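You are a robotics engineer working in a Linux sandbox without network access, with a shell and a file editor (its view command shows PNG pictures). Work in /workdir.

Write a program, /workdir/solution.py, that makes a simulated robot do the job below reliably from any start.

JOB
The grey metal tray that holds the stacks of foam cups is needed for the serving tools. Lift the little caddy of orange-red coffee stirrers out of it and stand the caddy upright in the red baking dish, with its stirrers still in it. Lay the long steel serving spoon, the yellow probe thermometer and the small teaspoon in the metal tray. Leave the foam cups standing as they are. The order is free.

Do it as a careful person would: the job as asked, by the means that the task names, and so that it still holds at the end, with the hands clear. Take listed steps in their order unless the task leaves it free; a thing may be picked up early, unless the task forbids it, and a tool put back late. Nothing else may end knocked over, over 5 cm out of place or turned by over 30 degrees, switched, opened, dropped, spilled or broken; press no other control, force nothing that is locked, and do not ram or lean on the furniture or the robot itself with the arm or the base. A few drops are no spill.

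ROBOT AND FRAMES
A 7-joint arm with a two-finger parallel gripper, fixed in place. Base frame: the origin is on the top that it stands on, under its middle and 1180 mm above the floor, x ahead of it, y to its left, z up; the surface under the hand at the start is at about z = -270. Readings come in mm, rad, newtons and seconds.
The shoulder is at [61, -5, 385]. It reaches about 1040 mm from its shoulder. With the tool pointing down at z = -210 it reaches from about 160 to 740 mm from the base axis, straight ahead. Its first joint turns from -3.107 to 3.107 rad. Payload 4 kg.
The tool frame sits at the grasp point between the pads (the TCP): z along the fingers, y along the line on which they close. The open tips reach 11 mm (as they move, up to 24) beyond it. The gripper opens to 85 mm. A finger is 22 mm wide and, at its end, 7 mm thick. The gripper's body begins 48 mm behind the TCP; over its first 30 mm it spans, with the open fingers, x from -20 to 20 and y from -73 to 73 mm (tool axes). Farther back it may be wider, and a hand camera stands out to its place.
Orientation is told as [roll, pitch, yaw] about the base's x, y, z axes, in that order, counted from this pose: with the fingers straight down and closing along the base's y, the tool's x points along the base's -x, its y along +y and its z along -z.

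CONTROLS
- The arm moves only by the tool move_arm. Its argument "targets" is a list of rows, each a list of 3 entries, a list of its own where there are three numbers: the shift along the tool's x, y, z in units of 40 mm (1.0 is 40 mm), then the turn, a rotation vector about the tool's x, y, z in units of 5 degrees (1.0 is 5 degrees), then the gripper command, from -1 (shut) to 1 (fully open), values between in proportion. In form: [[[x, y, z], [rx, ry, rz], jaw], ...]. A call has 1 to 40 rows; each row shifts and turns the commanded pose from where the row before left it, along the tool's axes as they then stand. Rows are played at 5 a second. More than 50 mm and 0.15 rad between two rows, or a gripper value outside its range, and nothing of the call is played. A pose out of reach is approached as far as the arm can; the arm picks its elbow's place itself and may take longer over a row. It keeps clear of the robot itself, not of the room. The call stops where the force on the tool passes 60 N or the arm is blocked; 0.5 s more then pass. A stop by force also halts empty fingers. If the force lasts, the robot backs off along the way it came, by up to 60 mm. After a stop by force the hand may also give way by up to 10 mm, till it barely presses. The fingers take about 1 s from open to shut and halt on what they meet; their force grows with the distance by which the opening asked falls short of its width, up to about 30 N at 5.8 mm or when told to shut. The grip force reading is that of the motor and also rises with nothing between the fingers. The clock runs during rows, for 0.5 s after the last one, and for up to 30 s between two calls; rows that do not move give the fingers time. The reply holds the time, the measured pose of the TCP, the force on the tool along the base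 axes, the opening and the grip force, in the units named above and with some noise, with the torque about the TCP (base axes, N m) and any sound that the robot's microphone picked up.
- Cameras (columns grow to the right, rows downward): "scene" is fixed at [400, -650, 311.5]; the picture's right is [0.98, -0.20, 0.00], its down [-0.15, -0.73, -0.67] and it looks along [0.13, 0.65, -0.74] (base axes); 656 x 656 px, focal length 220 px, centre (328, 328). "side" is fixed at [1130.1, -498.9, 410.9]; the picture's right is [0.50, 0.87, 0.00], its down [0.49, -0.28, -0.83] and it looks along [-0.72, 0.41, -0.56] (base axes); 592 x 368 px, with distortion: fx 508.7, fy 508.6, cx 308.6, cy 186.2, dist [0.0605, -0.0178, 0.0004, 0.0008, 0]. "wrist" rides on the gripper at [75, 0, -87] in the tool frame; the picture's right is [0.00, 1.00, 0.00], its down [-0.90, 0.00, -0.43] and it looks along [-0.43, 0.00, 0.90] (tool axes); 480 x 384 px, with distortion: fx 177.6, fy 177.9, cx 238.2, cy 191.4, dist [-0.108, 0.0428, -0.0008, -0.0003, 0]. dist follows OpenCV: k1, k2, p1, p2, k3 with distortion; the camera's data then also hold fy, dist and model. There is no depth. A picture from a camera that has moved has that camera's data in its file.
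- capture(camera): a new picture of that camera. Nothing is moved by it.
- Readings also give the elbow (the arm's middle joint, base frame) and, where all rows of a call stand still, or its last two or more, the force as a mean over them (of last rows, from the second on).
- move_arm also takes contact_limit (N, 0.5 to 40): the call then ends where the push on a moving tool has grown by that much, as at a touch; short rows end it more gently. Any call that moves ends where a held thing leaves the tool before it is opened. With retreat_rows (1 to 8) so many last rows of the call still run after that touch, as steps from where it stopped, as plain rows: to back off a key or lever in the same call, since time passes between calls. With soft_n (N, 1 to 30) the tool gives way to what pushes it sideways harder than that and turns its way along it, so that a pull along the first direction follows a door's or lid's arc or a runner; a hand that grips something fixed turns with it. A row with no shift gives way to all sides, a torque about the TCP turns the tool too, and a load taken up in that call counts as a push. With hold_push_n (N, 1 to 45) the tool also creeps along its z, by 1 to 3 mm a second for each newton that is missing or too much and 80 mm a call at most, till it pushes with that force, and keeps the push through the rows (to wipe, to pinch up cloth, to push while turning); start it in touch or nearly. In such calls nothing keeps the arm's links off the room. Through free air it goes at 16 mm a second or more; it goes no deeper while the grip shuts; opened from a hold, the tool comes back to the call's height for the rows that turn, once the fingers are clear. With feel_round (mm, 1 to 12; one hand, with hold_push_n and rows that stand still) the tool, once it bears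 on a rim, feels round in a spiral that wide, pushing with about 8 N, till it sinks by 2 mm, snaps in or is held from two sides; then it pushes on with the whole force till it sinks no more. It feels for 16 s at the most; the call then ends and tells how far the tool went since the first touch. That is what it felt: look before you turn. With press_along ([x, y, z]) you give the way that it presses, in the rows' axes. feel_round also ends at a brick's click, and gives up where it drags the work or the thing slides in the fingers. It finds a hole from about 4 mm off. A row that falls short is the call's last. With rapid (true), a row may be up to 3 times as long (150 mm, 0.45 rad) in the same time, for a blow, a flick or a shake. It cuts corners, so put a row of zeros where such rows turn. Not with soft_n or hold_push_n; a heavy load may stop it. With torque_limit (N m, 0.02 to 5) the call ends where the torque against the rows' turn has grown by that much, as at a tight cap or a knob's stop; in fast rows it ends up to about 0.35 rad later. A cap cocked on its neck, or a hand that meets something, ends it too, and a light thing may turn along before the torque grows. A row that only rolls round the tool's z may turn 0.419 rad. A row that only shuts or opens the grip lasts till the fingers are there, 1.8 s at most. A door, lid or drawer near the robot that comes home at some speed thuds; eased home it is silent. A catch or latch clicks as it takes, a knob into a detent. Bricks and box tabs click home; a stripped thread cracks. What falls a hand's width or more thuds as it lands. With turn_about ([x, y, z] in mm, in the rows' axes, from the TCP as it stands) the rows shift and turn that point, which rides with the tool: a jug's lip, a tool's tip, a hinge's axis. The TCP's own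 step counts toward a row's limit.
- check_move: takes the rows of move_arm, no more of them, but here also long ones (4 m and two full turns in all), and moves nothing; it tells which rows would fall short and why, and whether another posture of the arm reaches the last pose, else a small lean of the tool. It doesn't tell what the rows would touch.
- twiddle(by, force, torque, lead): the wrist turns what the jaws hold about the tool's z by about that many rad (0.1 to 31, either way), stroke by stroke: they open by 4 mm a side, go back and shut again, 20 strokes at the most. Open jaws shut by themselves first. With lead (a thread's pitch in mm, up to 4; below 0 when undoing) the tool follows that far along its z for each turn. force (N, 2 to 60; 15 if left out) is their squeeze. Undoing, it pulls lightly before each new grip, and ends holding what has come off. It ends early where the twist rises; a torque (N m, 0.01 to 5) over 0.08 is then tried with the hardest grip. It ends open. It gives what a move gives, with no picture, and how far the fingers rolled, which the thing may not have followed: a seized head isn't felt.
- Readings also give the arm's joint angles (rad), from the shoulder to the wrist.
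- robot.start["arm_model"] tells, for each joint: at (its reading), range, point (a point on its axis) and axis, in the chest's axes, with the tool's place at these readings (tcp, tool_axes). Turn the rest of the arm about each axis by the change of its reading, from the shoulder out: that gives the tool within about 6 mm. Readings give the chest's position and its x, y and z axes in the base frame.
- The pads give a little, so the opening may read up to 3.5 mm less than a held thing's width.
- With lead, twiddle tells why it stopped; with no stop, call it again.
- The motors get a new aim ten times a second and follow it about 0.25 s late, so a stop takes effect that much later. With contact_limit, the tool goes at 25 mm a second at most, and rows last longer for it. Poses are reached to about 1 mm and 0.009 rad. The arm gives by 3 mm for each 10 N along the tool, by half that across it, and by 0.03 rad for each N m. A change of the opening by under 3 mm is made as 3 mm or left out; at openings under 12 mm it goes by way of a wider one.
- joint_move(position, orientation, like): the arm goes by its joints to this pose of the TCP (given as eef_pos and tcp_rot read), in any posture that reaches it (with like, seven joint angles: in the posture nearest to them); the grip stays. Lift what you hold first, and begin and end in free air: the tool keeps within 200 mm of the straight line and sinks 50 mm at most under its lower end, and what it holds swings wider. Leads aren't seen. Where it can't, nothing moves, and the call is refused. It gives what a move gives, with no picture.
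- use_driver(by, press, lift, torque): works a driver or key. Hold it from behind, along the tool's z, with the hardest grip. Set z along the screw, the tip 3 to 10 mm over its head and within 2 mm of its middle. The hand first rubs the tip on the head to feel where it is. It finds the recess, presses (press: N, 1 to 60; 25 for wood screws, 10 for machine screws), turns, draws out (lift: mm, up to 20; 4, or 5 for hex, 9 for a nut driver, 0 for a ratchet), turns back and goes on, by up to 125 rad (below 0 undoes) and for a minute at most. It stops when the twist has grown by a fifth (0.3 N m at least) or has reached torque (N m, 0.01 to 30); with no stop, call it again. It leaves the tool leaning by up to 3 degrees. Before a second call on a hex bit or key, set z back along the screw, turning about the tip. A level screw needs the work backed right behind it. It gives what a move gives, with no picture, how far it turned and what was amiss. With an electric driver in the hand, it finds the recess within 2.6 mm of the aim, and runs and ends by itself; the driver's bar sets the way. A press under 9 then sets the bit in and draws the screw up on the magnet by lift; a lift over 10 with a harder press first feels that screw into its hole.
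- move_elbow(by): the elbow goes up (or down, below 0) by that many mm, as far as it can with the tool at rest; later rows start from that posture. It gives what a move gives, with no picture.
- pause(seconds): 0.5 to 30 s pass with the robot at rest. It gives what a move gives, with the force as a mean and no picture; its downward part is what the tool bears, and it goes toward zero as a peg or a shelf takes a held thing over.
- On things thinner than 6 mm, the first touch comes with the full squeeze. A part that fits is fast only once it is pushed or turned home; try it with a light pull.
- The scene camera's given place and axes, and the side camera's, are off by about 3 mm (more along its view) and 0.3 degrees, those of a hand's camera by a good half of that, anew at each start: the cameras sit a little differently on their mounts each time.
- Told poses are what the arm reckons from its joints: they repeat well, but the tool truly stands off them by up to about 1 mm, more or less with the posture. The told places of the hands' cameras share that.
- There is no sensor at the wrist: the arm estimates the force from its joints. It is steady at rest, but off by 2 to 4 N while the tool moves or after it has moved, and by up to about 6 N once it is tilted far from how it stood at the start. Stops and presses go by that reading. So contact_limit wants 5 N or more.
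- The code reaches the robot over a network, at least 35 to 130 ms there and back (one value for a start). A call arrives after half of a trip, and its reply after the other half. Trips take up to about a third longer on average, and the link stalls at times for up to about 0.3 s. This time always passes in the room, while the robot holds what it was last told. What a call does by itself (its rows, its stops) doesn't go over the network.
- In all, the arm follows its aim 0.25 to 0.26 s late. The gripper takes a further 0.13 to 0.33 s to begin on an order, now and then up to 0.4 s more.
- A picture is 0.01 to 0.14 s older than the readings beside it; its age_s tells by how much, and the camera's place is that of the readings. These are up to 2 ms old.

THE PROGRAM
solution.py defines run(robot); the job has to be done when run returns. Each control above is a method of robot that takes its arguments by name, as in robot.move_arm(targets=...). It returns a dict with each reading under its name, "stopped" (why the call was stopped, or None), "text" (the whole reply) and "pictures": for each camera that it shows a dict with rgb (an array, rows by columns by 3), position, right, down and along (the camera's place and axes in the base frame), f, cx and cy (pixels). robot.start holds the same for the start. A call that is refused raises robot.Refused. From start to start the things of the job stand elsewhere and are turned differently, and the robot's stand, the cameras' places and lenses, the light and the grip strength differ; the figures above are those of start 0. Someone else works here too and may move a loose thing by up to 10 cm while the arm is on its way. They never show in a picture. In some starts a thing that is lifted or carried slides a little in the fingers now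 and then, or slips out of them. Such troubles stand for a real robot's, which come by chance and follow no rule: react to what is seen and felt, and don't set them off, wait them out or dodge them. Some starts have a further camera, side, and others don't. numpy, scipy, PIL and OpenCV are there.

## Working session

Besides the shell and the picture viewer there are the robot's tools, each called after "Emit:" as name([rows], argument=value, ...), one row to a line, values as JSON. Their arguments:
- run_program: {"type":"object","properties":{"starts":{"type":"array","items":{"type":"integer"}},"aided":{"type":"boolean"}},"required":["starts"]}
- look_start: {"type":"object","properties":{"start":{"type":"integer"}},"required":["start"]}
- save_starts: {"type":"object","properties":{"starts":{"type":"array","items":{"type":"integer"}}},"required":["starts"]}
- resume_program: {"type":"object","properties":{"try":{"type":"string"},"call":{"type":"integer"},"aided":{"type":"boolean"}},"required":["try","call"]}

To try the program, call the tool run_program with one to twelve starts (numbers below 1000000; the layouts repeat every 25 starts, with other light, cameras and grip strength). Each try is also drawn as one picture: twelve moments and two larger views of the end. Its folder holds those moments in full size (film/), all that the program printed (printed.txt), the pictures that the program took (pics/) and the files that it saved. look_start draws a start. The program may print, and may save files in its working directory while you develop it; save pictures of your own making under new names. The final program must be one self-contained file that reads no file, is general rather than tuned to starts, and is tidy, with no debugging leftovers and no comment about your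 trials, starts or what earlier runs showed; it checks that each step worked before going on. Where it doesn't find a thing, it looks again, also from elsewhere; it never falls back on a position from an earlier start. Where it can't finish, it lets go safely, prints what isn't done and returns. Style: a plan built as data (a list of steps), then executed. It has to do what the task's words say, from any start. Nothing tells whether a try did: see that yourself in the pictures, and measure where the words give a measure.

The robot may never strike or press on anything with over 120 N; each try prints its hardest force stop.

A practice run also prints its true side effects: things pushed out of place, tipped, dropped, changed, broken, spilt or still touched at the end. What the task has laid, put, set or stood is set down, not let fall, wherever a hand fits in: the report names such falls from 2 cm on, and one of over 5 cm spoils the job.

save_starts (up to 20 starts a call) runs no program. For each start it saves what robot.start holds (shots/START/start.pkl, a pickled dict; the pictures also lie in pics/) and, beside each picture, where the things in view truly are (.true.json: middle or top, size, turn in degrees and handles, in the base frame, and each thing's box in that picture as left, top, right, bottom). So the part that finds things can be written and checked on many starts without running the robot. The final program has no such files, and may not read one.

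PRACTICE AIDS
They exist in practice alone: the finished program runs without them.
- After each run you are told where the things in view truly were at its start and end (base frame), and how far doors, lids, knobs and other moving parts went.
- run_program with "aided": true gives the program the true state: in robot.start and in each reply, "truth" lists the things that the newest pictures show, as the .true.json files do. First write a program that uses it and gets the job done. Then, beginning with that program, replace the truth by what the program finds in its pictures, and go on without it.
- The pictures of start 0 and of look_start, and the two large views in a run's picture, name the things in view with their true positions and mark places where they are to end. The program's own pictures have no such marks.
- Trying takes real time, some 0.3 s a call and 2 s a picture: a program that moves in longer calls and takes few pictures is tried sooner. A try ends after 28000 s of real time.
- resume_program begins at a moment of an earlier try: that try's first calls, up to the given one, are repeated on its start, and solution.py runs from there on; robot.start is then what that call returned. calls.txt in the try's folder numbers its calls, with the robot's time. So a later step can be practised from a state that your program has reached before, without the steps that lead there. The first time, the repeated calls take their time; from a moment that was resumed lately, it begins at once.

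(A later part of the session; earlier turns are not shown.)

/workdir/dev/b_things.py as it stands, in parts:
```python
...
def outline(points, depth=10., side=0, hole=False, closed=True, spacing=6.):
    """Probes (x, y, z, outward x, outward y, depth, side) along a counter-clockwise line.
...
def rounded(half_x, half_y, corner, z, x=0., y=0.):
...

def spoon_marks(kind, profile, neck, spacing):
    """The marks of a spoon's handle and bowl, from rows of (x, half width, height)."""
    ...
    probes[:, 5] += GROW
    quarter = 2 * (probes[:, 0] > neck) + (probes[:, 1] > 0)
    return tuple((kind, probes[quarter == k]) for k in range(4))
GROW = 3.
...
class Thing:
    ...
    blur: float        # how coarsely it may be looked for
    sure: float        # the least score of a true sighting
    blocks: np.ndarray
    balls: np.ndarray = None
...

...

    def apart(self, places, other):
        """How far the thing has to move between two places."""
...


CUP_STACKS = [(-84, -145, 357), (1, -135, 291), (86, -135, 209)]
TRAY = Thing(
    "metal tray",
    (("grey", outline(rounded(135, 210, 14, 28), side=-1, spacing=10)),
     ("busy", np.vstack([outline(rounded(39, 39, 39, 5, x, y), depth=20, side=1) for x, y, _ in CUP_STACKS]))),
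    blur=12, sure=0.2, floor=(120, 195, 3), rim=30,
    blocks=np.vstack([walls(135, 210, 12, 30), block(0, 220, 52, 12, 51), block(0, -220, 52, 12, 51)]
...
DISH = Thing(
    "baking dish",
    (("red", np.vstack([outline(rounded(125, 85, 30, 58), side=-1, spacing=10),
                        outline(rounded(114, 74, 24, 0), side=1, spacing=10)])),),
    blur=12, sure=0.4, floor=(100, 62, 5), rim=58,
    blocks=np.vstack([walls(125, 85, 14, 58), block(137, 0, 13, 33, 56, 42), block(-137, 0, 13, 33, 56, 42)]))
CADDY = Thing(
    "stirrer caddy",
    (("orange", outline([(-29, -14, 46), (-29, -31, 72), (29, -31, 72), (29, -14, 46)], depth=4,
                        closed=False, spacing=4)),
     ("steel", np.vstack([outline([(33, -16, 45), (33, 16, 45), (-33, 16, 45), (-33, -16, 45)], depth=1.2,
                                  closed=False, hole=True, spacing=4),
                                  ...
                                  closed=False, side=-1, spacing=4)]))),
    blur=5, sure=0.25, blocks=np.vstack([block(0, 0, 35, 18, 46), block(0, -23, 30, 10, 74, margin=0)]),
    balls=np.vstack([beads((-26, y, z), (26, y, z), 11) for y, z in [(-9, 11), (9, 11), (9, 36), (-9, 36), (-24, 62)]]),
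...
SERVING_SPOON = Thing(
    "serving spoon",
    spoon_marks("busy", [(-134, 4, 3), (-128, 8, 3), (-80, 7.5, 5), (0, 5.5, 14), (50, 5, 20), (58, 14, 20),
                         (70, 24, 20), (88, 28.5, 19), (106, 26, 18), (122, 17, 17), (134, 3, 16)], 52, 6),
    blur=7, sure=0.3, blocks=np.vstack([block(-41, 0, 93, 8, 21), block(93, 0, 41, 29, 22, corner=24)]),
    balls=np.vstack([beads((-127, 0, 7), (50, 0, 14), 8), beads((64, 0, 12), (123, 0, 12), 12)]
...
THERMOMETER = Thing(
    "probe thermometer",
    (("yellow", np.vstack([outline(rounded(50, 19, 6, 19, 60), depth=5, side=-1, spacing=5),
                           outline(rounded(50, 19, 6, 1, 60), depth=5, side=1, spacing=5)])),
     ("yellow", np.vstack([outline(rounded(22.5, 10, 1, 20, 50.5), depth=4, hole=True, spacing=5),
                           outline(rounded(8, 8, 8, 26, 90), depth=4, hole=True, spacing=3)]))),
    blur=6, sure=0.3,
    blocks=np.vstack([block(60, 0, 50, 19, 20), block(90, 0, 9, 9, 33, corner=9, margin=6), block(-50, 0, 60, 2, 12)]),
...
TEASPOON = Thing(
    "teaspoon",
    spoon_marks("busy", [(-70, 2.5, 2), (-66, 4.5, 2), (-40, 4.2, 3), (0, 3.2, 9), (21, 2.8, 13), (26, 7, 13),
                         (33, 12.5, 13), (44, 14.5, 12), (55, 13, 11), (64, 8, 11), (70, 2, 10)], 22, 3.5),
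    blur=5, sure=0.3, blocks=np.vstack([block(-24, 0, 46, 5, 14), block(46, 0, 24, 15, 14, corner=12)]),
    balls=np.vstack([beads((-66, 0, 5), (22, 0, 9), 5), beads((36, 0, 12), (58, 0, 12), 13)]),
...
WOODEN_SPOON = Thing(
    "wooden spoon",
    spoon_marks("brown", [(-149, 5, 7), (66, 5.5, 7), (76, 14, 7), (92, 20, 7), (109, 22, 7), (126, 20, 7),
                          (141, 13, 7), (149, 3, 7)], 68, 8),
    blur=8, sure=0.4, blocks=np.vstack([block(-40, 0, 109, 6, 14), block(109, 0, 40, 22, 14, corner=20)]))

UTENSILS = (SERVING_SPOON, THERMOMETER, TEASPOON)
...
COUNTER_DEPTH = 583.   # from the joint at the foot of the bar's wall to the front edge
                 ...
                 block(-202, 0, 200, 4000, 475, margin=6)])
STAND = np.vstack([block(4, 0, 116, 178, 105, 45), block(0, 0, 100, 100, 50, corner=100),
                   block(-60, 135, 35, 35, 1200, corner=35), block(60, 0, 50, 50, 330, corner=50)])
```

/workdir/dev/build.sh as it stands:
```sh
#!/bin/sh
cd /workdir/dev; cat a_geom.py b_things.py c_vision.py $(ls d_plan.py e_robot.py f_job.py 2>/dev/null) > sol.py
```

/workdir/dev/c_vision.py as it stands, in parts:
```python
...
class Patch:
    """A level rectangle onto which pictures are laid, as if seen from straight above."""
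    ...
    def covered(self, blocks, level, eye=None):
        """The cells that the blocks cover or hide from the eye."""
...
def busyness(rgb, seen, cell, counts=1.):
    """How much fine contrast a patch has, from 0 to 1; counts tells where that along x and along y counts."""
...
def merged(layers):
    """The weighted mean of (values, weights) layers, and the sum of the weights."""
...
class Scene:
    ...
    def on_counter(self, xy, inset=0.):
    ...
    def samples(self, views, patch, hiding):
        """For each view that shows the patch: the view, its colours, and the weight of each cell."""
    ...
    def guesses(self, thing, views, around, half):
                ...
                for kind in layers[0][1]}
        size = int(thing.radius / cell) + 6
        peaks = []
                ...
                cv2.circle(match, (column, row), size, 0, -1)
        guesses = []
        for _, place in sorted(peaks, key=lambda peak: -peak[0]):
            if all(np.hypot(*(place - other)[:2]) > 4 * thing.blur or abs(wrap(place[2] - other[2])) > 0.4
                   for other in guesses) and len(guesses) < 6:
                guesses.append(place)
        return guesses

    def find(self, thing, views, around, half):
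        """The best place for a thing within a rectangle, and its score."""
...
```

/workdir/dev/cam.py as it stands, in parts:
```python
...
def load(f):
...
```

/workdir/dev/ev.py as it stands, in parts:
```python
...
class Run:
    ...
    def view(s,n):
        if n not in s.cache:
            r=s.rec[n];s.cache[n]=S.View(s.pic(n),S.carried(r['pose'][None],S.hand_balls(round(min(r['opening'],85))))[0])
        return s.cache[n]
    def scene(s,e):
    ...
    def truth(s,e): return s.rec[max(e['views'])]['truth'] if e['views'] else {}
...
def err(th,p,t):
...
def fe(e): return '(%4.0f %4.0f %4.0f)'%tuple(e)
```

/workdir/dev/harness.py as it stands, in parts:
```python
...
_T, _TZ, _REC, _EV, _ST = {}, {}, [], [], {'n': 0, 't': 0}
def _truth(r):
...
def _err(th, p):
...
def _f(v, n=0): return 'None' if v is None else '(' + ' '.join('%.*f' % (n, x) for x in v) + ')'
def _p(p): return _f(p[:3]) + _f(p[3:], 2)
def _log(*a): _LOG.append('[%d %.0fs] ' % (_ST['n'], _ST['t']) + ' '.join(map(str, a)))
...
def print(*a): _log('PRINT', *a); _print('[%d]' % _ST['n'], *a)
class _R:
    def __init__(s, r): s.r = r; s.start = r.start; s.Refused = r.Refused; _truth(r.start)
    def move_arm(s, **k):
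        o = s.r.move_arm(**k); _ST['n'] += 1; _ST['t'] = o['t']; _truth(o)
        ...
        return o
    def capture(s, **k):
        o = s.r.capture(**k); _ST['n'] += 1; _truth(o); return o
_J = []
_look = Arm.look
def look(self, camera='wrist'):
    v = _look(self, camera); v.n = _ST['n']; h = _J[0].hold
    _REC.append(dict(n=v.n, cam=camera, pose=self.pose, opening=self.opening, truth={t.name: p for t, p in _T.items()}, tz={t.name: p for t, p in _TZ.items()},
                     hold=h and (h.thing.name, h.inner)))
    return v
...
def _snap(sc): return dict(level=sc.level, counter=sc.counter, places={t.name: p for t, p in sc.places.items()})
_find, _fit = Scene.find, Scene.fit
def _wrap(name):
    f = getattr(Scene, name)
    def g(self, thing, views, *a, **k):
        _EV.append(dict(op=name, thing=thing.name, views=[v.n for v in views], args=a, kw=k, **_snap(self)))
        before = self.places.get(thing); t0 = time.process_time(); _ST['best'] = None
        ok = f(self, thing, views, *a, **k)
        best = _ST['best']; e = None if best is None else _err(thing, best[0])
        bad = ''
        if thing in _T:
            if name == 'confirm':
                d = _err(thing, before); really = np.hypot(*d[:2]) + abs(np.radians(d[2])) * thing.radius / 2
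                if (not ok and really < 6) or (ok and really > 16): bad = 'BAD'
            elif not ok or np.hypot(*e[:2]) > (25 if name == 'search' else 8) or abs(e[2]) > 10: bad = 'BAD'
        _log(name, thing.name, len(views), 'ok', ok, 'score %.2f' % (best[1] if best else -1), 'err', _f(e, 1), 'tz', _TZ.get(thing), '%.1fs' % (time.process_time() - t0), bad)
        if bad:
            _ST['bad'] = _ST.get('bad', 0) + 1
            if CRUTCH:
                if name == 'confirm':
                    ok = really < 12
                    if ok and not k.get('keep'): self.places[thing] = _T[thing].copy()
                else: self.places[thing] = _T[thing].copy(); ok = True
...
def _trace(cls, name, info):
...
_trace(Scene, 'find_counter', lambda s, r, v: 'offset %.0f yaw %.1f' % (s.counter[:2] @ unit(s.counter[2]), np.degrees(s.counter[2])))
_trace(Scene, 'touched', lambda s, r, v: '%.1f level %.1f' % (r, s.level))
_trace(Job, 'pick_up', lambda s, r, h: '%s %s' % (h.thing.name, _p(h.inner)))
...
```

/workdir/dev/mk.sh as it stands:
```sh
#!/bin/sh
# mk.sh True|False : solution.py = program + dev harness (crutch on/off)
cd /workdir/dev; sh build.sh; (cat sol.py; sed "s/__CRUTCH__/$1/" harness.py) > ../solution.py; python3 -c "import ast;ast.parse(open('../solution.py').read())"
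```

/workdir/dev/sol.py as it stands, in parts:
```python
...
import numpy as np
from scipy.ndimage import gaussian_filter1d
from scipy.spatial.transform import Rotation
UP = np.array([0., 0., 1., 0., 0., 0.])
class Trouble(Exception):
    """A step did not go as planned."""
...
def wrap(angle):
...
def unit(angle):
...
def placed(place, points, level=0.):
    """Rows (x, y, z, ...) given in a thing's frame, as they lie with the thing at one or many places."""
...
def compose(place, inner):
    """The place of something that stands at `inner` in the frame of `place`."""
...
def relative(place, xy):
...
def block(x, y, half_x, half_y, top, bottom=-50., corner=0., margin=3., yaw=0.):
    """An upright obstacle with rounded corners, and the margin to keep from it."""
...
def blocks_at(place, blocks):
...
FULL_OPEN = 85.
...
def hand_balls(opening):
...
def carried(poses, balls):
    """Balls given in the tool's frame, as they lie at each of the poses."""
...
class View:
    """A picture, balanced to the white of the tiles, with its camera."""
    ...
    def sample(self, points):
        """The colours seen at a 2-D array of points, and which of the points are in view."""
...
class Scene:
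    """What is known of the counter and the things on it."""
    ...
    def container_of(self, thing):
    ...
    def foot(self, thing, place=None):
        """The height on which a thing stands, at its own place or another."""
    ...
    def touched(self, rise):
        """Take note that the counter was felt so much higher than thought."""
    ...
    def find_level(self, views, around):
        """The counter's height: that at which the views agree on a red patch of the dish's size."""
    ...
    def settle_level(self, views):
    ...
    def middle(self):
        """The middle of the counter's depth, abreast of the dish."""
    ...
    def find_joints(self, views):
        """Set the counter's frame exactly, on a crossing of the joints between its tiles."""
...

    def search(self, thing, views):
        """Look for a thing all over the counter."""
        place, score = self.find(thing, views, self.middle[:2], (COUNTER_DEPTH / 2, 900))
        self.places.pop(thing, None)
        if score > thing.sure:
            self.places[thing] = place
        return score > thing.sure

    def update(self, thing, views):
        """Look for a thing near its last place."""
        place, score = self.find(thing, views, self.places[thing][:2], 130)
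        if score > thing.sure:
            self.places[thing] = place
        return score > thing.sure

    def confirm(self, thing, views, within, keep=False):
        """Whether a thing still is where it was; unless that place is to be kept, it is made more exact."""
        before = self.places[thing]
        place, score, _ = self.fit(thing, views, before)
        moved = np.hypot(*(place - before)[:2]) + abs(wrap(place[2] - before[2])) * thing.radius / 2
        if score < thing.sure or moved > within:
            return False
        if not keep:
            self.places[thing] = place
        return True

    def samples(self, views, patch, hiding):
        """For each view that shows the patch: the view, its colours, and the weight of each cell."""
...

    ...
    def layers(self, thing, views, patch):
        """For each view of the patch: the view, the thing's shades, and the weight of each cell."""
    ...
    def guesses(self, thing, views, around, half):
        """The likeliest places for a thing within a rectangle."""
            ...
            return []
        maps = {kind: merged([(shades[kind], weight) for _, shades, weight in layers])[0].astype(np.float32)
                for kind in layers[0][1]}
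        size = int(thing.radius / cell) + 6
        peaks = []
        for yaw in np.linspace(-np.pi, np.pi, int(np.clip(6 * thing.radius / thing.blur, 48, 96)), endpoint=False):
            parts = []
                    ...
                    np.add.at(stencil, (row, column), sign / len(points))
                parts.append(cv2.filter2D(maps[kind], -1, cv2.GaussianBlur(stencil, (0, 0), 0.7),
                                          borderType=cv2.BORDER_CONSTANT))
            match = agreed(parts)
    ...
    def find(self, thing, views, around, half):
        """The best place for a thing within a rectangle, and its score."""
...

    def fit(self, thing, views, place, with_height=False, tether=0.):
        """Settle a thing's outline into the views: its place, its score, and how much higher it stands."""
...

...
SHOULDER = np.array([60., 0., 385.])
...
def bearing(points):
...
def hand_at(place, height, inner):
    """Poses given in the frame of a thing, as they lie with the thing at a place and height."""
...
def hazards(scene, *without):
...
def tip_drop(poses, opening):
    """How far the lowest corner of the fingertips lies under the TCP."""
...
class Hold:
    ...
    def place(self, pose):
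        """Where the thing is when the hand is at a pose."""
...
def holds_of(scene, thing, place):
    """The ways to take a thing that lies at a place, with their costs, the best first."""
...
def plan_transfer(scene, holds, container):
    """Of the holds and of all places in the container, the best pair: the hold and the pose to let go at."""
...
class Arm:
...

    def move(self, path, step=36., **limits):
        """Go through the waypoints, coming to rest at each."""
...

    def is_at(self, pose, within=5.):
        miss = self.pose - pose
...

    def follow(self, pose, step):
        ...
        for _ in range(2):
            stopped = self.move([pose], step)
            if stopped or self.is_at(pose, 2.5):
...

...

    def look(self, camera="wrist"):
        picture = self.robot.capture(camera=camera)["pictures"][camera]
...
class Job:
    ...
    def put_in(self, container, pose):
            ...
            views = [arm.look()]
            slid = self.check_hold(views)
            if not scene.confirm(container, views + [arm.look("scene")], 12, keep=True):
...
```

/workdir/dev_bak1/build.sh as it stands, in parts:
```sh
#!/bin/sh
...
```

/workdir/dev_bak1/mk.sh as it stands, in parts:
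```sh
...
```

View /tmp/m.png

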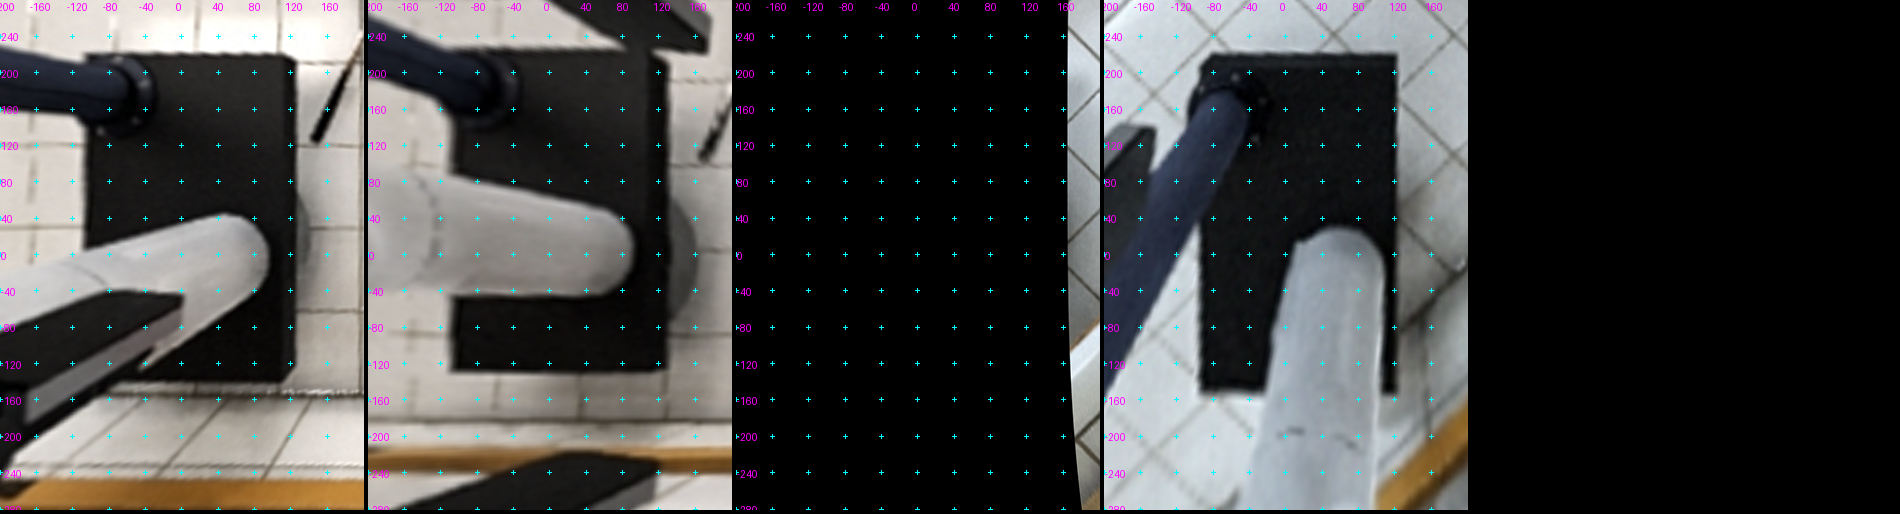

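```bash
cd /workdir/dev; python3 - <<'E'
s=open('b_things.py').read()
a=s.index('    (("grey"');b=s.index('    blur=12, sure=0.2')
s=s[:a]+'''    tuple(("grey", probes) for probes in split(outline(rounded(135, 210, 14, 28), depth=7, side=-1, spacing=10),
                                               lambda probes: np.abs(probes[:, 3]) > 0.7)),
'''+s[b:]
s=s.replace('''    quarter = 2 * (probes[:, 0] > neck) + (probes[:, 1] > 0)
    return tuple((kind, probes[quarter == k]) for k in range(4))''','''    return tuple((kind, part) for part in split(probes, lambda p: 2 * (p[:, 0] > neck) + (p[:, 1] > 0)))''')
s=s.replace('''def spoon_marks(''','''def split(probes, key):
    return [probes[key(probes) == value] for value in np.unique(key(probes))]


def spoon_marks(''')
s=s.replace('''block(4, 0, 116, 178, 105, 45), block(0, 0, 100, 100, 50, corner=100),
                   block(-60, 135, 35, 35, 1200, corner=35)''','''block(14, 45, 108, 176, 102, 45), block(0, 0, 115, 115, 50, corner=115),
                   block(-45, 170, 42, 42, 1200, corner=42)''')
open('b_things.py','w').write(s)
s=open('c_vision.py').read()
s=s.replace('''        return guesses

''','''        return [self.cups_first(views, place) for place in guesses] if thing is TRAY else guesses

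    def cups_first(self, views, place):
        """Of a place for the tray and its half turn, the one that has the ribbed cups at the right end."""
        both = [place, place + (0, 0, np.pi)]
        if TRAY in self.places:
            return min(both, key=lambda place: abs(wrap(place[2] - self.places[TRAY][2])))
        patch = Patch(place, TRAY.floor[:2], 2, self.level + 5)
        busy, _ = merged([(busyness(rgb, weight > 0, patch.cell), weight)
                          for _, rgb, weight in self.samples(views, patch, [])] + [(0, 0 * patch.points[..., 0])])
        feet = np.vstack([block(x, y, 25, 25, 5, corner=25) for x, y, _ in CUP_STACKS])
        return max(both, key=lambda place: busy[patch.covered(blocks_at(place, feet), self.level)].mean())

''')
open('c_vision.py','w').write(s)
E
sh build.sh; time python3 e1.py '00[78]*' tray search,update,confirm v=3
```

```text
metal tray confirm                 n 30 wrong 2 true min 0.06 med 0.18 | false med 0.06 max 0.12 | margin -0.04 | err max (   5   11    1)
       008_start44 85 0.06 (   0   -0   -0) false 0.10 (  50   25   -0)
       008_start44 67 0.11 (   2   -6    0) false 0.12 (  48   22   -0)
       008_start29 63 0.06 (   0    0    0) false 0.05 (  10  -45    0)
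metal tray search                  n 11 wrong 0 true min 0.16 med 0.21 | false med 0.07 max 0.21 | margin 0.07 | err max (   4    4    1)
       008_start39 23 0.28 (  -4    4    0) false 0.21 (  71   78   90)
       008_start44 21 0.16 (   1   -0   -1) false 0.07 (-117  600   96)
       007_start0 21 0.21 (   0    2    0) false 0.12 (  50 -511  -90)
metal tray update                  n  1 wrong 1 true min -0.43 med -0.43 | false med 0.22 max 0.22 | margin -0.65 | err max (   0    0    0)
       008_start35 61 -0.43 (   0   -0    0) false 0.22 ( -72  -50  -90)
real	0m21.627s
user	0m37.815s
sys	0m0.558s
```

```bash
cd /workdir/dev; rm -f /tmp/m.png; python3 - <<'E'
from ev import *
import viz
R=Run('008_start35');e=[e for e in R.ev if e['op']=='update' and e['thing']=='metal tray'][0];sc=R.scene(e);V=[R.view(n) for n in e['views']];T=R.truth(e)['metal tray']
print(e['views'],V[0].place,err(S.TRAY,sc.places[S.TRAY],T))
for g in sc.guesses(S.TRAY,V,T[:2],130): p,q,_=sc.fit(S.TRAY,V,g);print(fe(err(S.TRAY,g,T)),fe(err(S.TRAY,p,T)),q)
P=S.Patch((*T[:2],sc.counter[2]),380,2,sc.level+28);(v,sh,w),=sc.layers(S.TRAY,V,P)
viz.save([np.clip(v.sample(P.points)[0]*220,0,255).astype('u1'),np.dstack([sh['grey']*(w>0)*255]*3).astype('u1')],W=800)
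E
```

```text
[61] [606.1 570.  381.2] [2.48837303e+00 1.25996639e+01 5.08888749e-14]
(  -0   37    0) (   4   69    0) 0.2181314345876534
(  -0   37    0) (   4   69    0) 0.2181314345876534
( -75  -38  -90) ( -71  -50  -90) 0.22444987167227134
( -75  -38  -90) ( -71  -50  -90) 0.22444987167227134
( -60   -8   41) ( -55  -10   42) 0.11424793113497742
( -60   -8   41) ( -55  -10   42) 0.11424793113497742
```

View /tmp/m.png

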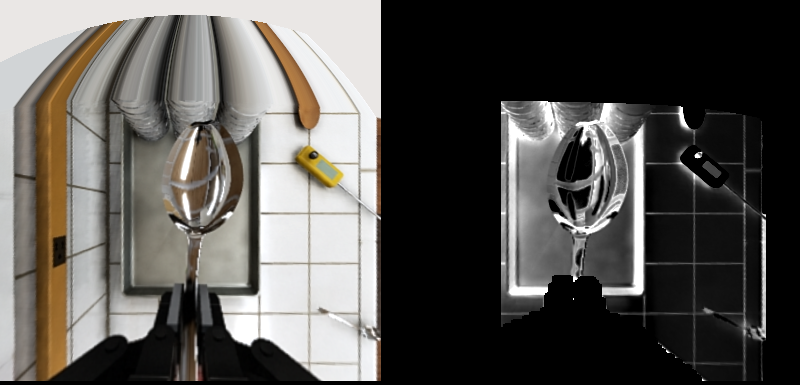

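```bash
cd /workdir/dev; python3 - <<'E'
s=open('a_geom.py').read()
s=s.replace("import gaussian_filter1d","import distance_transform_edt, gaussian_filter1d")
open('a_geom.py','w').write(s)
s=open('b_things.py').read()
s=s.replace("    sure: float        # the least score of a true sighting\n","    faint: float       # the least score of a glimpse of it\n    sure: float        # the least score of a full sight of it\n")
s=s.replace("blur=12, sure=0.2,","blur=12, faint=0.1, sure=0.16,").replace("blur=12, sure=0.4,","blur=12, faint=0.15, sure=0.3,")
s=s.replace("blur=5, sure=0.25, ","blur=5, faint=0.07, sure=0.27,\n    ").replace("blur=7, sure=0.3, ","blur=7, faint=0.11, sure=0.35,\n    ")
s=s.replace("blur=6, sure=0.3,","blur=6, faint=0.17, sure=0.45,").replace("blur=5, sure=0.3, ","blur=5, faint=0.07, sure=0.4,\n    ").replace("blur=8, sure=0.4, ","blur=8, faint=0.2, sure=0.4,\n    ")
s=s.replace("rounded(125, 85, 30, 58), side=-1","rounded(125, 85, 30, 56), side=-1")
open('b_things.py','w').write(s)

s=open('c_vision.py').read()
s=s.replace('''        maps = {kind: merged([(shades[kind], weight) for _, shades, weight in layers])[0].astype(np.float32)
                for kind in layers[0][1]}
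''','''        unseen = sum(weight for _, _, weight in layers) == 0
        nearest = tuple(distance_transform_edt(unseen, return_distances=False, return_indices=True))
        maps = {kind: merged([(shades[kind], weight) for _, shades, weight in layers])[0].astype(np.float32)[nearest]
                for kind in dict(thing.marks)}
''')
s=s.replace('''        for yaw in np.linspace(-np.pi, np.pi, int(np.clip(6 * thing.radius / thing.blur, 48, 96)), endpoint=False):''','''        for yaw in np.arange(0, np.pi if thing.floor else 2 * np.pi, np.clip(thing.blur / thing.radius, 0.065, 0.13)):''')
s=s.replace('''cv2.GaussianBlur(stencil, (0, 0), 0.7),
                                          borderType=cv2.BORDER_CONSTANT))''','''cv2.GaussianBlur(stencil, (0, 0), 0.7),
                                          borderType=cv2.BORDER_REPLICATE))''')
a=s.index('    def search(self');b=s.index('    def samples(')
s=s[:a]+'''    def search(self, thing, views):
        """Look for a thing all over the counter; the score of what is found."""
        place, score = self.find(thing, views, self.middle[:2], (COUNTER_DEPTH / 2, 900))
        self.places.pop(thing, None)
        if score > thing.faint:
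            self.places[thing] = place
        return score

    def update(self, thing, views):
        """Look for a thing near its last place; the score of what is found."""
        place, score = self.find(thing, views, self.places[thing][:2], 130)
        if score > 0.6 * thing.sure:
            self.places[thing] = place
        return score

    def still_there(self, thing, views):
        """Whether the views show a thing where it was. A container counts as there unless they show it elsewhere."""
        place, score, _ = self.fit(thing, views, self.places[thing], tether=P['tether'])
        if not thing.floor:
            return score > thing.faint and thing.apart(place, self.places[thing]) < 12
        other, better = self.find(thing, views, place[:2], 110)
        return better < max(thing.sure, 1.5 * score) or np.hypot(*(other - self.places[thing])[:2]) < 20

'''+s[b:]
open('c_vision.py','w').write(s)

s=open('e_robot.py').read()
a=s.index('    def move(self');b=s.index('    def is_at')
s=s[:a]+'''    def move(self, pose, step, **limits):
        """Go straight to a pose, by so many mm a row."""
        return self.play(self.rows(self.pose, pose, step) + [self.row()], **limits)

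'''+s[b:]
s=s.replace("self.move([pose]","self.move(pose")
a=s.index('    def look(self')
s=s[:a]+'''    def look(self, camera, balls):
        """A new picture, without what the balls on the tool hide."""
        return View(self.robot.capture(camera=camera)["pictures"][camera], carried(self.pose[None], balls)[0])
'''
open('e_robot.py','w').write(s)
E
cat > f_job.py <<'E'

# ---------------------------------------------------------------- the job

class Job:
    ATTEMPTS = 12
    SURVEY_HEIGHT, LOOK_HEIGHT = 510., 280.   # of the hand's camera over the counter

    def __init__(self, robot):
        self.arm, self.scene = Arm(robot), Scene()
        self.hold = None        # how the hand holds a thing, while it does
        self.source = None      # the pose at which it took that thing
        self.doubted = {}       # where things were when a glance from close by last missed them

    # -- moving

    def balls(self):
        return self.hold.balls if self.hold else hand_balls(round(self.arm.asked))

    def go(self, goal):
        """Take the hand, and what it holds, to a pose by a clear way."""
        blocks = hazards(self.scene, self.hold and self.hold.thing)
        self.arm.travel(plan_route(self.scene, self.arm.pose, goal, self.balls(), blocks, 3 if self.hold else 0.3))

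    def rise(self, by):
        self.arm.move(self.arm.pose + 12 * UP, 4)
        self.arm.move(self.arm.pose + (by - 12) * UP, 15)

    # -- looking

    def look(self, camera="wrist"):
        return self.arm.look(camera, self.balls())

    def view_of(self, target, height, used=()):
        pose = plan_look(self.scene, self.arm.pose, target, height, self.balls(), [view.place for view in used])
        if pose is None:
            return []
        self.go(pose)
        return [self.look()]

    def find_counter(self):
        """From high up, find the dish, and by it the counter's height and frame."""
        arm, scene = self.arm, self.scene
        views, high = [self.look("scene")], arm.pose
        high[2] = max(high[2], min(high[2] + 220, 510))
        arm.move(high, 30)
        for heading in np.linspace(high[3], bearing(high), 3):
            arm.travel([np.r_[high[:3], heading, 0, 0]])
            views.append(self.look())
        scene.find_level(views, high)
        for turn in (0, 0.5, -0.5, -1.1, 0, 1.1):
            aim = scene.places.get(DISH, high)
            way = np.clip(bearing(aim) + turn, -2, 2)
            out = np.clip(np.hypot(*(aim[:2] - SHOULDER[:2])) - 75, 300, 500)
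            arm.travel([np.r_[SHOULDER[:2] + out * unit(way), high[2], way, 0, 0]])
            views.append(self.look())
            if scene.find_level(views, high):
                scene.find_counter(views)
                return views
        raise Trouble(f"the {DISH.name} is not in sight")

    def sweep(self, shift):
        """Pictures from above, all along the part of the counter that the arm can reach."""
        scene, views = self.scene, []
        spots = [compose(scene.middle, (30, shift + along, 0)) for along in range(-690, 691, 230)]
        spots = [spot for spot in spots if 240 < np.hypot(*(spot[:2] - SHOULDER[:2])) < 900
                 and abs(wrap(bearing(spot) - bearing(scene.places[DISH]))) < 1.6]
        if spots and np.hypot(*(spots[0] - self.arm.pose[:3])[:2]) > np.hypot(*(spots[-1] - self.arm.pose[:3])[:2]):
            spots.reverse()
        for spot in spots:
            views += self.view_of(spot, self.SURVEY_HEIGHT)
        return views

    def survey(self):
        scene = self.scene
        views = self.find_counter()
        for shift in (0, 115):
            views += self.sweep(shift)
            scene.settle_level(views)
            scene.find_counter(views)
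            scene.find_joints(views[1:])
            if scene.search(TRAY, views) > TRAY.sure:
                break
        if TRAY not in scene.places:
            raise Trouble(f"the {TRAY.name} is not in sight")
        for thing in (CADDY, WOODEN_SPOON, THERMOMETER, SERVING_SPOON, TEASPOON):
            scene.search(thing, views[1:])

    def locate(self, thing):
        """Find a thing in fresh pictures: near where it was, or else anywhere on the counter."""
        scene = self.scene
        for shift in (0, 115, None):
            views = []
            for higher in (0, 0, 110, 0) if thing in scene.places else ():
                aim = scene.places[thing]
                views += self.view_of(aim, self.LOOK_HEIGHT + higher + 130 * (thing is TRAY), views)
                if scene.update(thing, views[-2:]) > thing.sure and np.hypot(*(scene.places[thing] - aim)[:2]) < 35:
                    return
            if shift is not None:
                scene.search(thing, self.sweep(shift))
        raise Trouble(f"the {thing.name} is not in sight")

    def glance(self, thing):
        """Whether a thing is still in its place, as seen from where the hand is. A full look overrules a glance."""
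        place = self.scene.places[thing]
        if thing in self.doubted and thing.apart(place, self.doubted[thing]) < 10:
            return True
        if self.scene.still_there(thing, [self.look()] + ([self.look("scene")] if thing.floor else [])):
            return True
        self.doubted[thing] = place
        return False

    # -- handling

    def check_grip(self):
        width = self.hold.grip.width
        if not 0.8 * width - 3 < self.arm.opening < 1.1 * width + 5:
            raise Trouble(f"the fingers do not hold the {self.hold.thing.name}")

    def pick_up(self, hold):
        arm, scene, thing, grip = self.arm, self.scene, hold.thing, hold.grip
        pose = hand_at(scene.places[thing], scene.foot(thing), hold.inner)
        clear = (thing.blocks[:, 7].max() + 18 - grip.tips) * UP
        arm.set_opening(grip.opening)
        self.go(pose + clear)
        if not self.glance(thing):
            raise Trouble(f"the {thing.name} is no longer where it was")
        if thing in UTENSILS:
            touch = pose - (pose[2] - scene.foot(thing) - tip_drop(pose, grip.opening)) * UP
            if not arm.feel_down(touch - 10 * UP, touch[2] + 3) or arm.pose[2] > touch[2] + scene.doubt:
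                raise Trouble(f"the fingers did not come down beside the {thing.name}")
            pose[2] += scene.touched(arm.pose[2] - touch[2])
            arm.move(pose, 4)
        elif arm.feel_down(pose, pose[2] + 3) and not arm.is_at(pose):
            raise Trouble(f"the fingers did not come down beside the {thing.name}")
        arm.set_opening(0)
        self.hold, self.source = hold, pose
        self.check_grip()
        arm.follow(pose + 40 * UP, 8)
        self.check_grip()

    def put_in(self, container, pose):
        for _ in range(3):
            self.go(pose + (container.rim + 22 - container.floor[2]) * UP)
            self.check_grip()
            if self.glance(container):
                return self.set_down(pose)
            self.locate(container)
            plan = plan_transfer(self.scene, [(0., self.hold)], container)
            if plan is None:
                break
            pose = plan[1]
        raise Trouble(f"there is no sure place for the {self.hold.thing.name} in the {container.name}")

    def set_down(self, pose):
        self.arm.feel_down(pose - 16 * UP, pose[2] + 5)
        self.open_hand()

    def open_hand(self):
        hold, self.hold = self.hold, None
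        self.scene.places[hold.thing] = hold.place(self.arm.pose)
        self.arm.set_opening(hold.release)
        self.rise(hold.thing.blocks[:, 7].max() + 25 - hold.grip.tips)

    def pull_nearer(self, thing):
        hook, end, moved = plan_pull(self.scene, thing)
        self.arm.set_opening(0)
        self.go(hook + 45 * UP)
        if not self.arm.feel_down(hook, hook[2] + 3) or self.arm.is_at(hook):
            self.arm.move(end, 5, contact_limit=12)
            self.scene.places[thing] = moved
            self.arm.move(self.arm.pose + 8 * (hook - end) / np.linalg.norm(hook - end), 4)
        self.rise(50)

    def let_go(self):
        """Leave the hand empty and off the counter; a thing that is still held goes back where it was."""
        if self.hold and self.arm.opening > 2:
            try:
                if self.arm.pose[2] > self.source[2] + 5:
                    self.go(self.source + 25 * UP)
            except Trouble as trouble:
                print(f"setting the {self.hold.thing.name} down here: {trouble}")
            self.set_down(np.r_[self.arm.pose[:2], self.source[2], self.arm.pose[3:]])
        elif self.hold:
            self.open_hand()
        elif self.arm.pose[2] < self.scene.level + 70:
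            self.rise(50)

    def transfer(self, thing, container):
        """Bring a thing into a container, and see that it is there."""
        scene = self.scene
        for attempts_left in range(self.ATTEMPTS, -1, -1):
            try:
                self.locate(thing)
                if scene.container_of(thing) is container:
                    return
                if not attempts_left:
                    break
                plan = plan_transfer(scene, holds_of(scene, thing, scene.places[thing]), container)
                if plan:
                    self.pick_up(plan[0])
                    self.put_in(container, plan[1])
                elif thing in UTENSILS:
                    self.pull_nearer(thing)
                else:
                    break
            except Trouble as trouble:
                print(f"{thing.name}: {trouble}")
                self.let_go()
        raise Trouble(f"the {thing.name} is not in the {container.name}")

    def withdraw(self):
        self.arm.set_opening(FULL_OPEN)
        self.view_of(self.scene.places[DISH], self.SURVEY_HEIGHT)


PLAN = [
    ("find the things on the counter", Job.survey, ()),
    ("stand the stirrer caddy in the baking dish", Job.transfer, (CADDY, DISH)),
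    ("lay the serving spoon in the tray", Job.transfer, (SERVING_SPOON, TRAY)),
    ("lay the thermometer in the tray", Job.transfer, (THERMOMETER, TRAY)),
    ("lay the teaspoon in the tray", Job.transfer, (TEASPOON, TRAY)),
    ("take the hand clear", Job.withdraw, ()),
]


def run(robot):
    job, undone = Job(robot), []
    for index, (what, step, arguments) in enumerate(PLAN):
        try:
            step(job, *arguments)
        except Trouble as trouble:
            undone.append(f"{what} ({trouble})")
            if step is Job.survey:
                undone += [later for later, _, _ in PLAN[index + 1:]]
                break
    print("\n".join(f"Not done: {what}" for what in undone) or "The job is done.")
E
python3 - <<'E'
s=open('/workdir/dev/harness.py').read()
a=s.index('    def move_arm(s');b=s.index('    def capture(s')
s=s[:a]+'''    def _do(s, tag, o):
        _ST['n'] += 1; _ST['t'] = o['t']; _truth(o)
        a = _J[0].arm; old = a.reading; a.reading = o
        _log(tag, _p(a.pose), 'w', o['opening'], 'F', _f(o['contact_force']), 'q', _f(o['joint angles'], 1), o['stopped'] or '', '|' + o['text'][o['text'].find('sound'):][:80] if 'sound' in o['text'] else '')
        a.reading = old
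        return o
    def move_arm(s, **k): return s._do('move %d %s' % (len(k['targets']), k.get('contact_limit', '')), s.r.move_arm(**k))
    def joint_move(s, **k):
        q = np.array(_J[0].arm.reading['joint angles'])
        try: o = s.r.joint_move(**k)
        except s.Refused as e: _log('REFUSED', _f(k['position']), _f(k['like'], 1), str(e)[:150]); raise
        d = np.abs(np.array(o['joint angles']) - q).max(); off = np.abs(np.array(o['joint angles']) - k['like']).max()
        return s._do('hop %.2f%s%s' % (d, ' BIG' if d > 1 else '', ' OFF' if off > .3 else ''), o)
'''+s[b:]
s=s.replace("def look(self, camera='wrist'):\n    v = _look(self, camera);","def look(self, camera, balls):\n    v = _look(self, camera, balls);").replace("hold=h and","balls=balls, hold=h and")
a=s.index("def _wrap(name):");b=s.index("def fit(self")
s=s[:a]+'''def _wrap(name):
    f = getattr(Scene, name)
    def g(self, thing, views):
        _EV.append(dict(op='confirm' if name == 'still_there' else name, thing=thing.name, views=[v.n for v in views], **_snap(self)))
        before = self.places.get(thing); t0 = time.process_time(); _ST['best'] = None
        r = f(self, thing, views)
        best = _ST['best']; e = None if best is None else _err(thing, best[0])
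        bad = ''
        if thing in _T:
            if name == 'still_there':
                d = _err(thing, before); really = np.hypot(*d[:2]) + abs(np.radians(d[2])) * thing.radius / 2
                if (not r and really < 8) or (r and really > 20): bad = 'BAD'
                if really > 20: bad += ' MOVED'
            elif e is None or r < (thing.faint if name == 'search' else thing.sure) or np.hypot(*e[:2]) > (25 if name == 'search' else 8) or abs(e[2]) > 10: bad = 'BAD'
        _log(name, thing.name, len(views), 'r %.2f' % r, 'score %.2f' % (best[1] if best else -1), 'err', _f(e, 1), 'tz', _TZ.get(thing), '%.1fs' % (time.process_time() - t0), bad)
        if 'BAD' in bad: _ST['bad'] = _ST.get('bad', 0) + 1
        return r
    setattr(Scene, name, g)
for _n in ('search', 'update', 'still_there'): _wrap(_n)
'''+s[b:]
s='\n'.join(l for l in s.split('\n') if 'check_hold' not in l)
s=s.replace("_trace(Scene, 'touched'","_trace(Scene, 'find_joints', lambda s, r, v: 'offset %.0f yaw %.1f' % (s.counter[:2] @ unit(s.counter[2]), np.degrees(s.counter[2])))\n_trace(Scene, 'touched'")
open('/workdir/dev/harness.py','w').write(s)
s=open('/workdir/dev/ev.py').read()
s=s.replace("S.hand_balls(round(min(r['opening'],85))))","r['balls'] if 'balls' in r else S.hand_balls(round(min(r['opening'],85))))")
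open('/workdir/dev/ev.py','w').write(s)
E
sh mk.sh False; python3 -m pyflakes sol.py 2>&1 | head; time python3 e1.py '00[78]*' tray,dish,caddy,serv,tea,therm search,update | cut -c1-140
```

```text
python3.13: No module named pyflakes
metal tray search                  n 11 wrong 3 true min 0.16 med 0.21 | false med 0.18 max 0.22 | margin -0.01 | err max (   4    4    1)
metal tray update                  n  1 wrong 0 true min 0.42 med 0.42 | false med 0.33 max 0.33 | margin 0.09 | err max (   3    1    0)
probe thermometer search           n 11 wrong 0 true min 0.23 med 0.33 | false med 0.25 max 0.32 | margin 0.05 | err max (   4    5    5)
probe thermometer update           n 25 wrong 0 true min 0.56 med 0.61 | false med 0.44 max 0.48 | margin 0.14 | err max (   4    3    1)
probe thermometer update tray      n 10 wrong 0 true min 0.57 med 0.64 | false med 0.46 max 0.49 | margin 0.15 | err max (   3    3    1)
serving spoon search               n 11 wrong 1 true min -0.27 med 0.36 | false med 0.13 max 0.20 | margin -0.41 | err max (   7    4    1)
serving spoon update               n 14 wrong 1 true min 0.15 med 0.49 | false med 0.22 max 0.29 | margin -0.14 | err max (   6    3    1)
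serving spoon update tray          n 11 wrong 0 true min 0.45 med 0.51 | false med 0.20 max 0.25 | margin 0.24 | err max (   6    3    1)
stirrer caddy search tray          n 11 wrong 0 true min 0.10 med 0.22 | false med 0.02 max 0.10 | margin 0.08 | err max (   5    5    5)
stirrer caddy update dish          n 11 wrong 0 true min 0.37 med 0.46 | false med 0.11 max 0.21 | margin 0.19 | err max (   3    3    0)
stirrer caddy update tray          n 12 wrong 0 true min 0.34 med 0.49 | false med 0.18 max 0.20 | margin 0.18 | err max (   2    3    1)
teaspoon search                    n 11 wrong 0 true min 0.36 med 0.46 | false med 0.14 max 0.19 | margin 0.20 | err max (   2    6    2)
teaspoon update                    n 14 wrong 0 true min 0.48 med 0.55 | false med 0.30 max 0.37 | margin 0.20 | err max (   4    2    2)
teaspoon update tray               n  9 wrong 0 true min 0.48 med 0.60 | false med 0.29 max 0.36 | margin 0.12 | err max (   3    3    1)
real	2m50.567s
user	5m18.575s
sys	0m0.336s
```

```bash
cd /workdir/dev; python3 - <<'E'
from ev import *
A=pickle.load(open('/tmp/e1.pkl','rb'))
for a in A:
    if a['key'][1]=='search' and (a['key'][0]=='metal tray' or a['q']<a['fq']): print(a['key'][0],a['run'],'%.2f'%a['q'],fe(a['e']),'%.2f'%a['fq'],fe(a['fe']))
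E
```

```text
metal tray 007_start0 0.21 (   0    2    0) 0.18 ( -75   77   91)
metal tray 008_start26 0.24 (   3    0   -1) 0.15 ( -71   29   91)
metal tray 008_start29 0.22 (   1   -2   -1) 0.10 ( 553 -141  180)
metal tray 008_start32 0.21 (   2   -2    0) 0.18 ( -75   74   90)
metal tray 008_start35 0.22 (   3   -2    0) 0.22 ( -73   87   90)
metal tray 008_start38 0.18 (  -2    2    0) 0.18 (  74   79   90)
serving spoon 008_start38 -0.27 (   0    0    0) 0.14 ( 134  -91  108)
metal tray 008_start39 0.28 (  -4    4    0) 0.21 (  71   78   90)
metal tray 008_start41 0.22 (   1    1    0) 0.18 ( -74   76   90)
metal tray 008_start44 0.16 (   3    0   -0) 0.13 (  76   77  -91)
metal tray 008_start46 0.21 (   2   -3    0) 0.22 ( -74   73   90)
metal tray 008_start49 0.18 (  -2    0   -0) 0.17 (  74   75   89)
```

```bash
cd /workdir/dev; python3 - <<'E'
s=open('c_vision.py').read()
a=s.index('        unseen = sum(');b=s.index('        size = int(thing.radius / cell)')
s=s[:a]+'''        maps = {kind: merged([(shades[kind], weight) for _, shades, weight in layers])[0].astype(np.float32)
                for kind in dict(thing.marks)}
        if thing.floor:
            unseen = sum(weight for _, _, weight in layers) == 0
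            nearest = tuple(distance_transform_edt(unseen, return_distances=False, return_indices=True))
            maps = {kind: values[nearest] for kind, values in maps.items()}
'''+s[b:]
a=s.index('        guesses = []\n');b=s.index('        return [self.cups_first')
s=s[:a]+'''        guesses = []
        for _, place in sorted(peaks, key=lambda peak: -peak[0]):
            new = all(np.hypot(*(place - other)[:2]) > 4 * thing.blur or abs(wrap(place[2] - other[2])) > 0.4
                      for other in guesses)
            if new and len(guesses) < 7 and self.possible(thing, place):
                guesses.append(place)
'''+s[b:]
s=s.replace('''    def cups_first(''','''    def possible(self, thing, place):
        """Whether a thing at that place would rest on the counter, clear of the wall."""
        if self.counter is None:
            return True
        border = np.vstack([placed(place, probes[:, :3]) for _, probes in thing.marks])
        return self.on_counter(border[:, :2].mean(0)) and relative(self.counter, border[:, :2])[:, 0].min() > -20

    def cups_first(''')
open('c_vision.py','w').write(s)
E
sh mk.sh False; time python3 e1.py '00[78]*' tray,serv search | cut -c1-140
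```

```text
metal tray search                  n 11 wrong 1 true min 0.16 med 0.21 | false med 0.07 max 0.28 | margin -0.00 | err max (   4    4    1)
serving spoon search               n 11 wrong 0 true min 0.27 med 0.36 | false med 0.19 max 0.21 | margin 0.08 | err max (   7    4    1)
real	0m52.880s
user	1m42.194s
sys	0m0.183s
```

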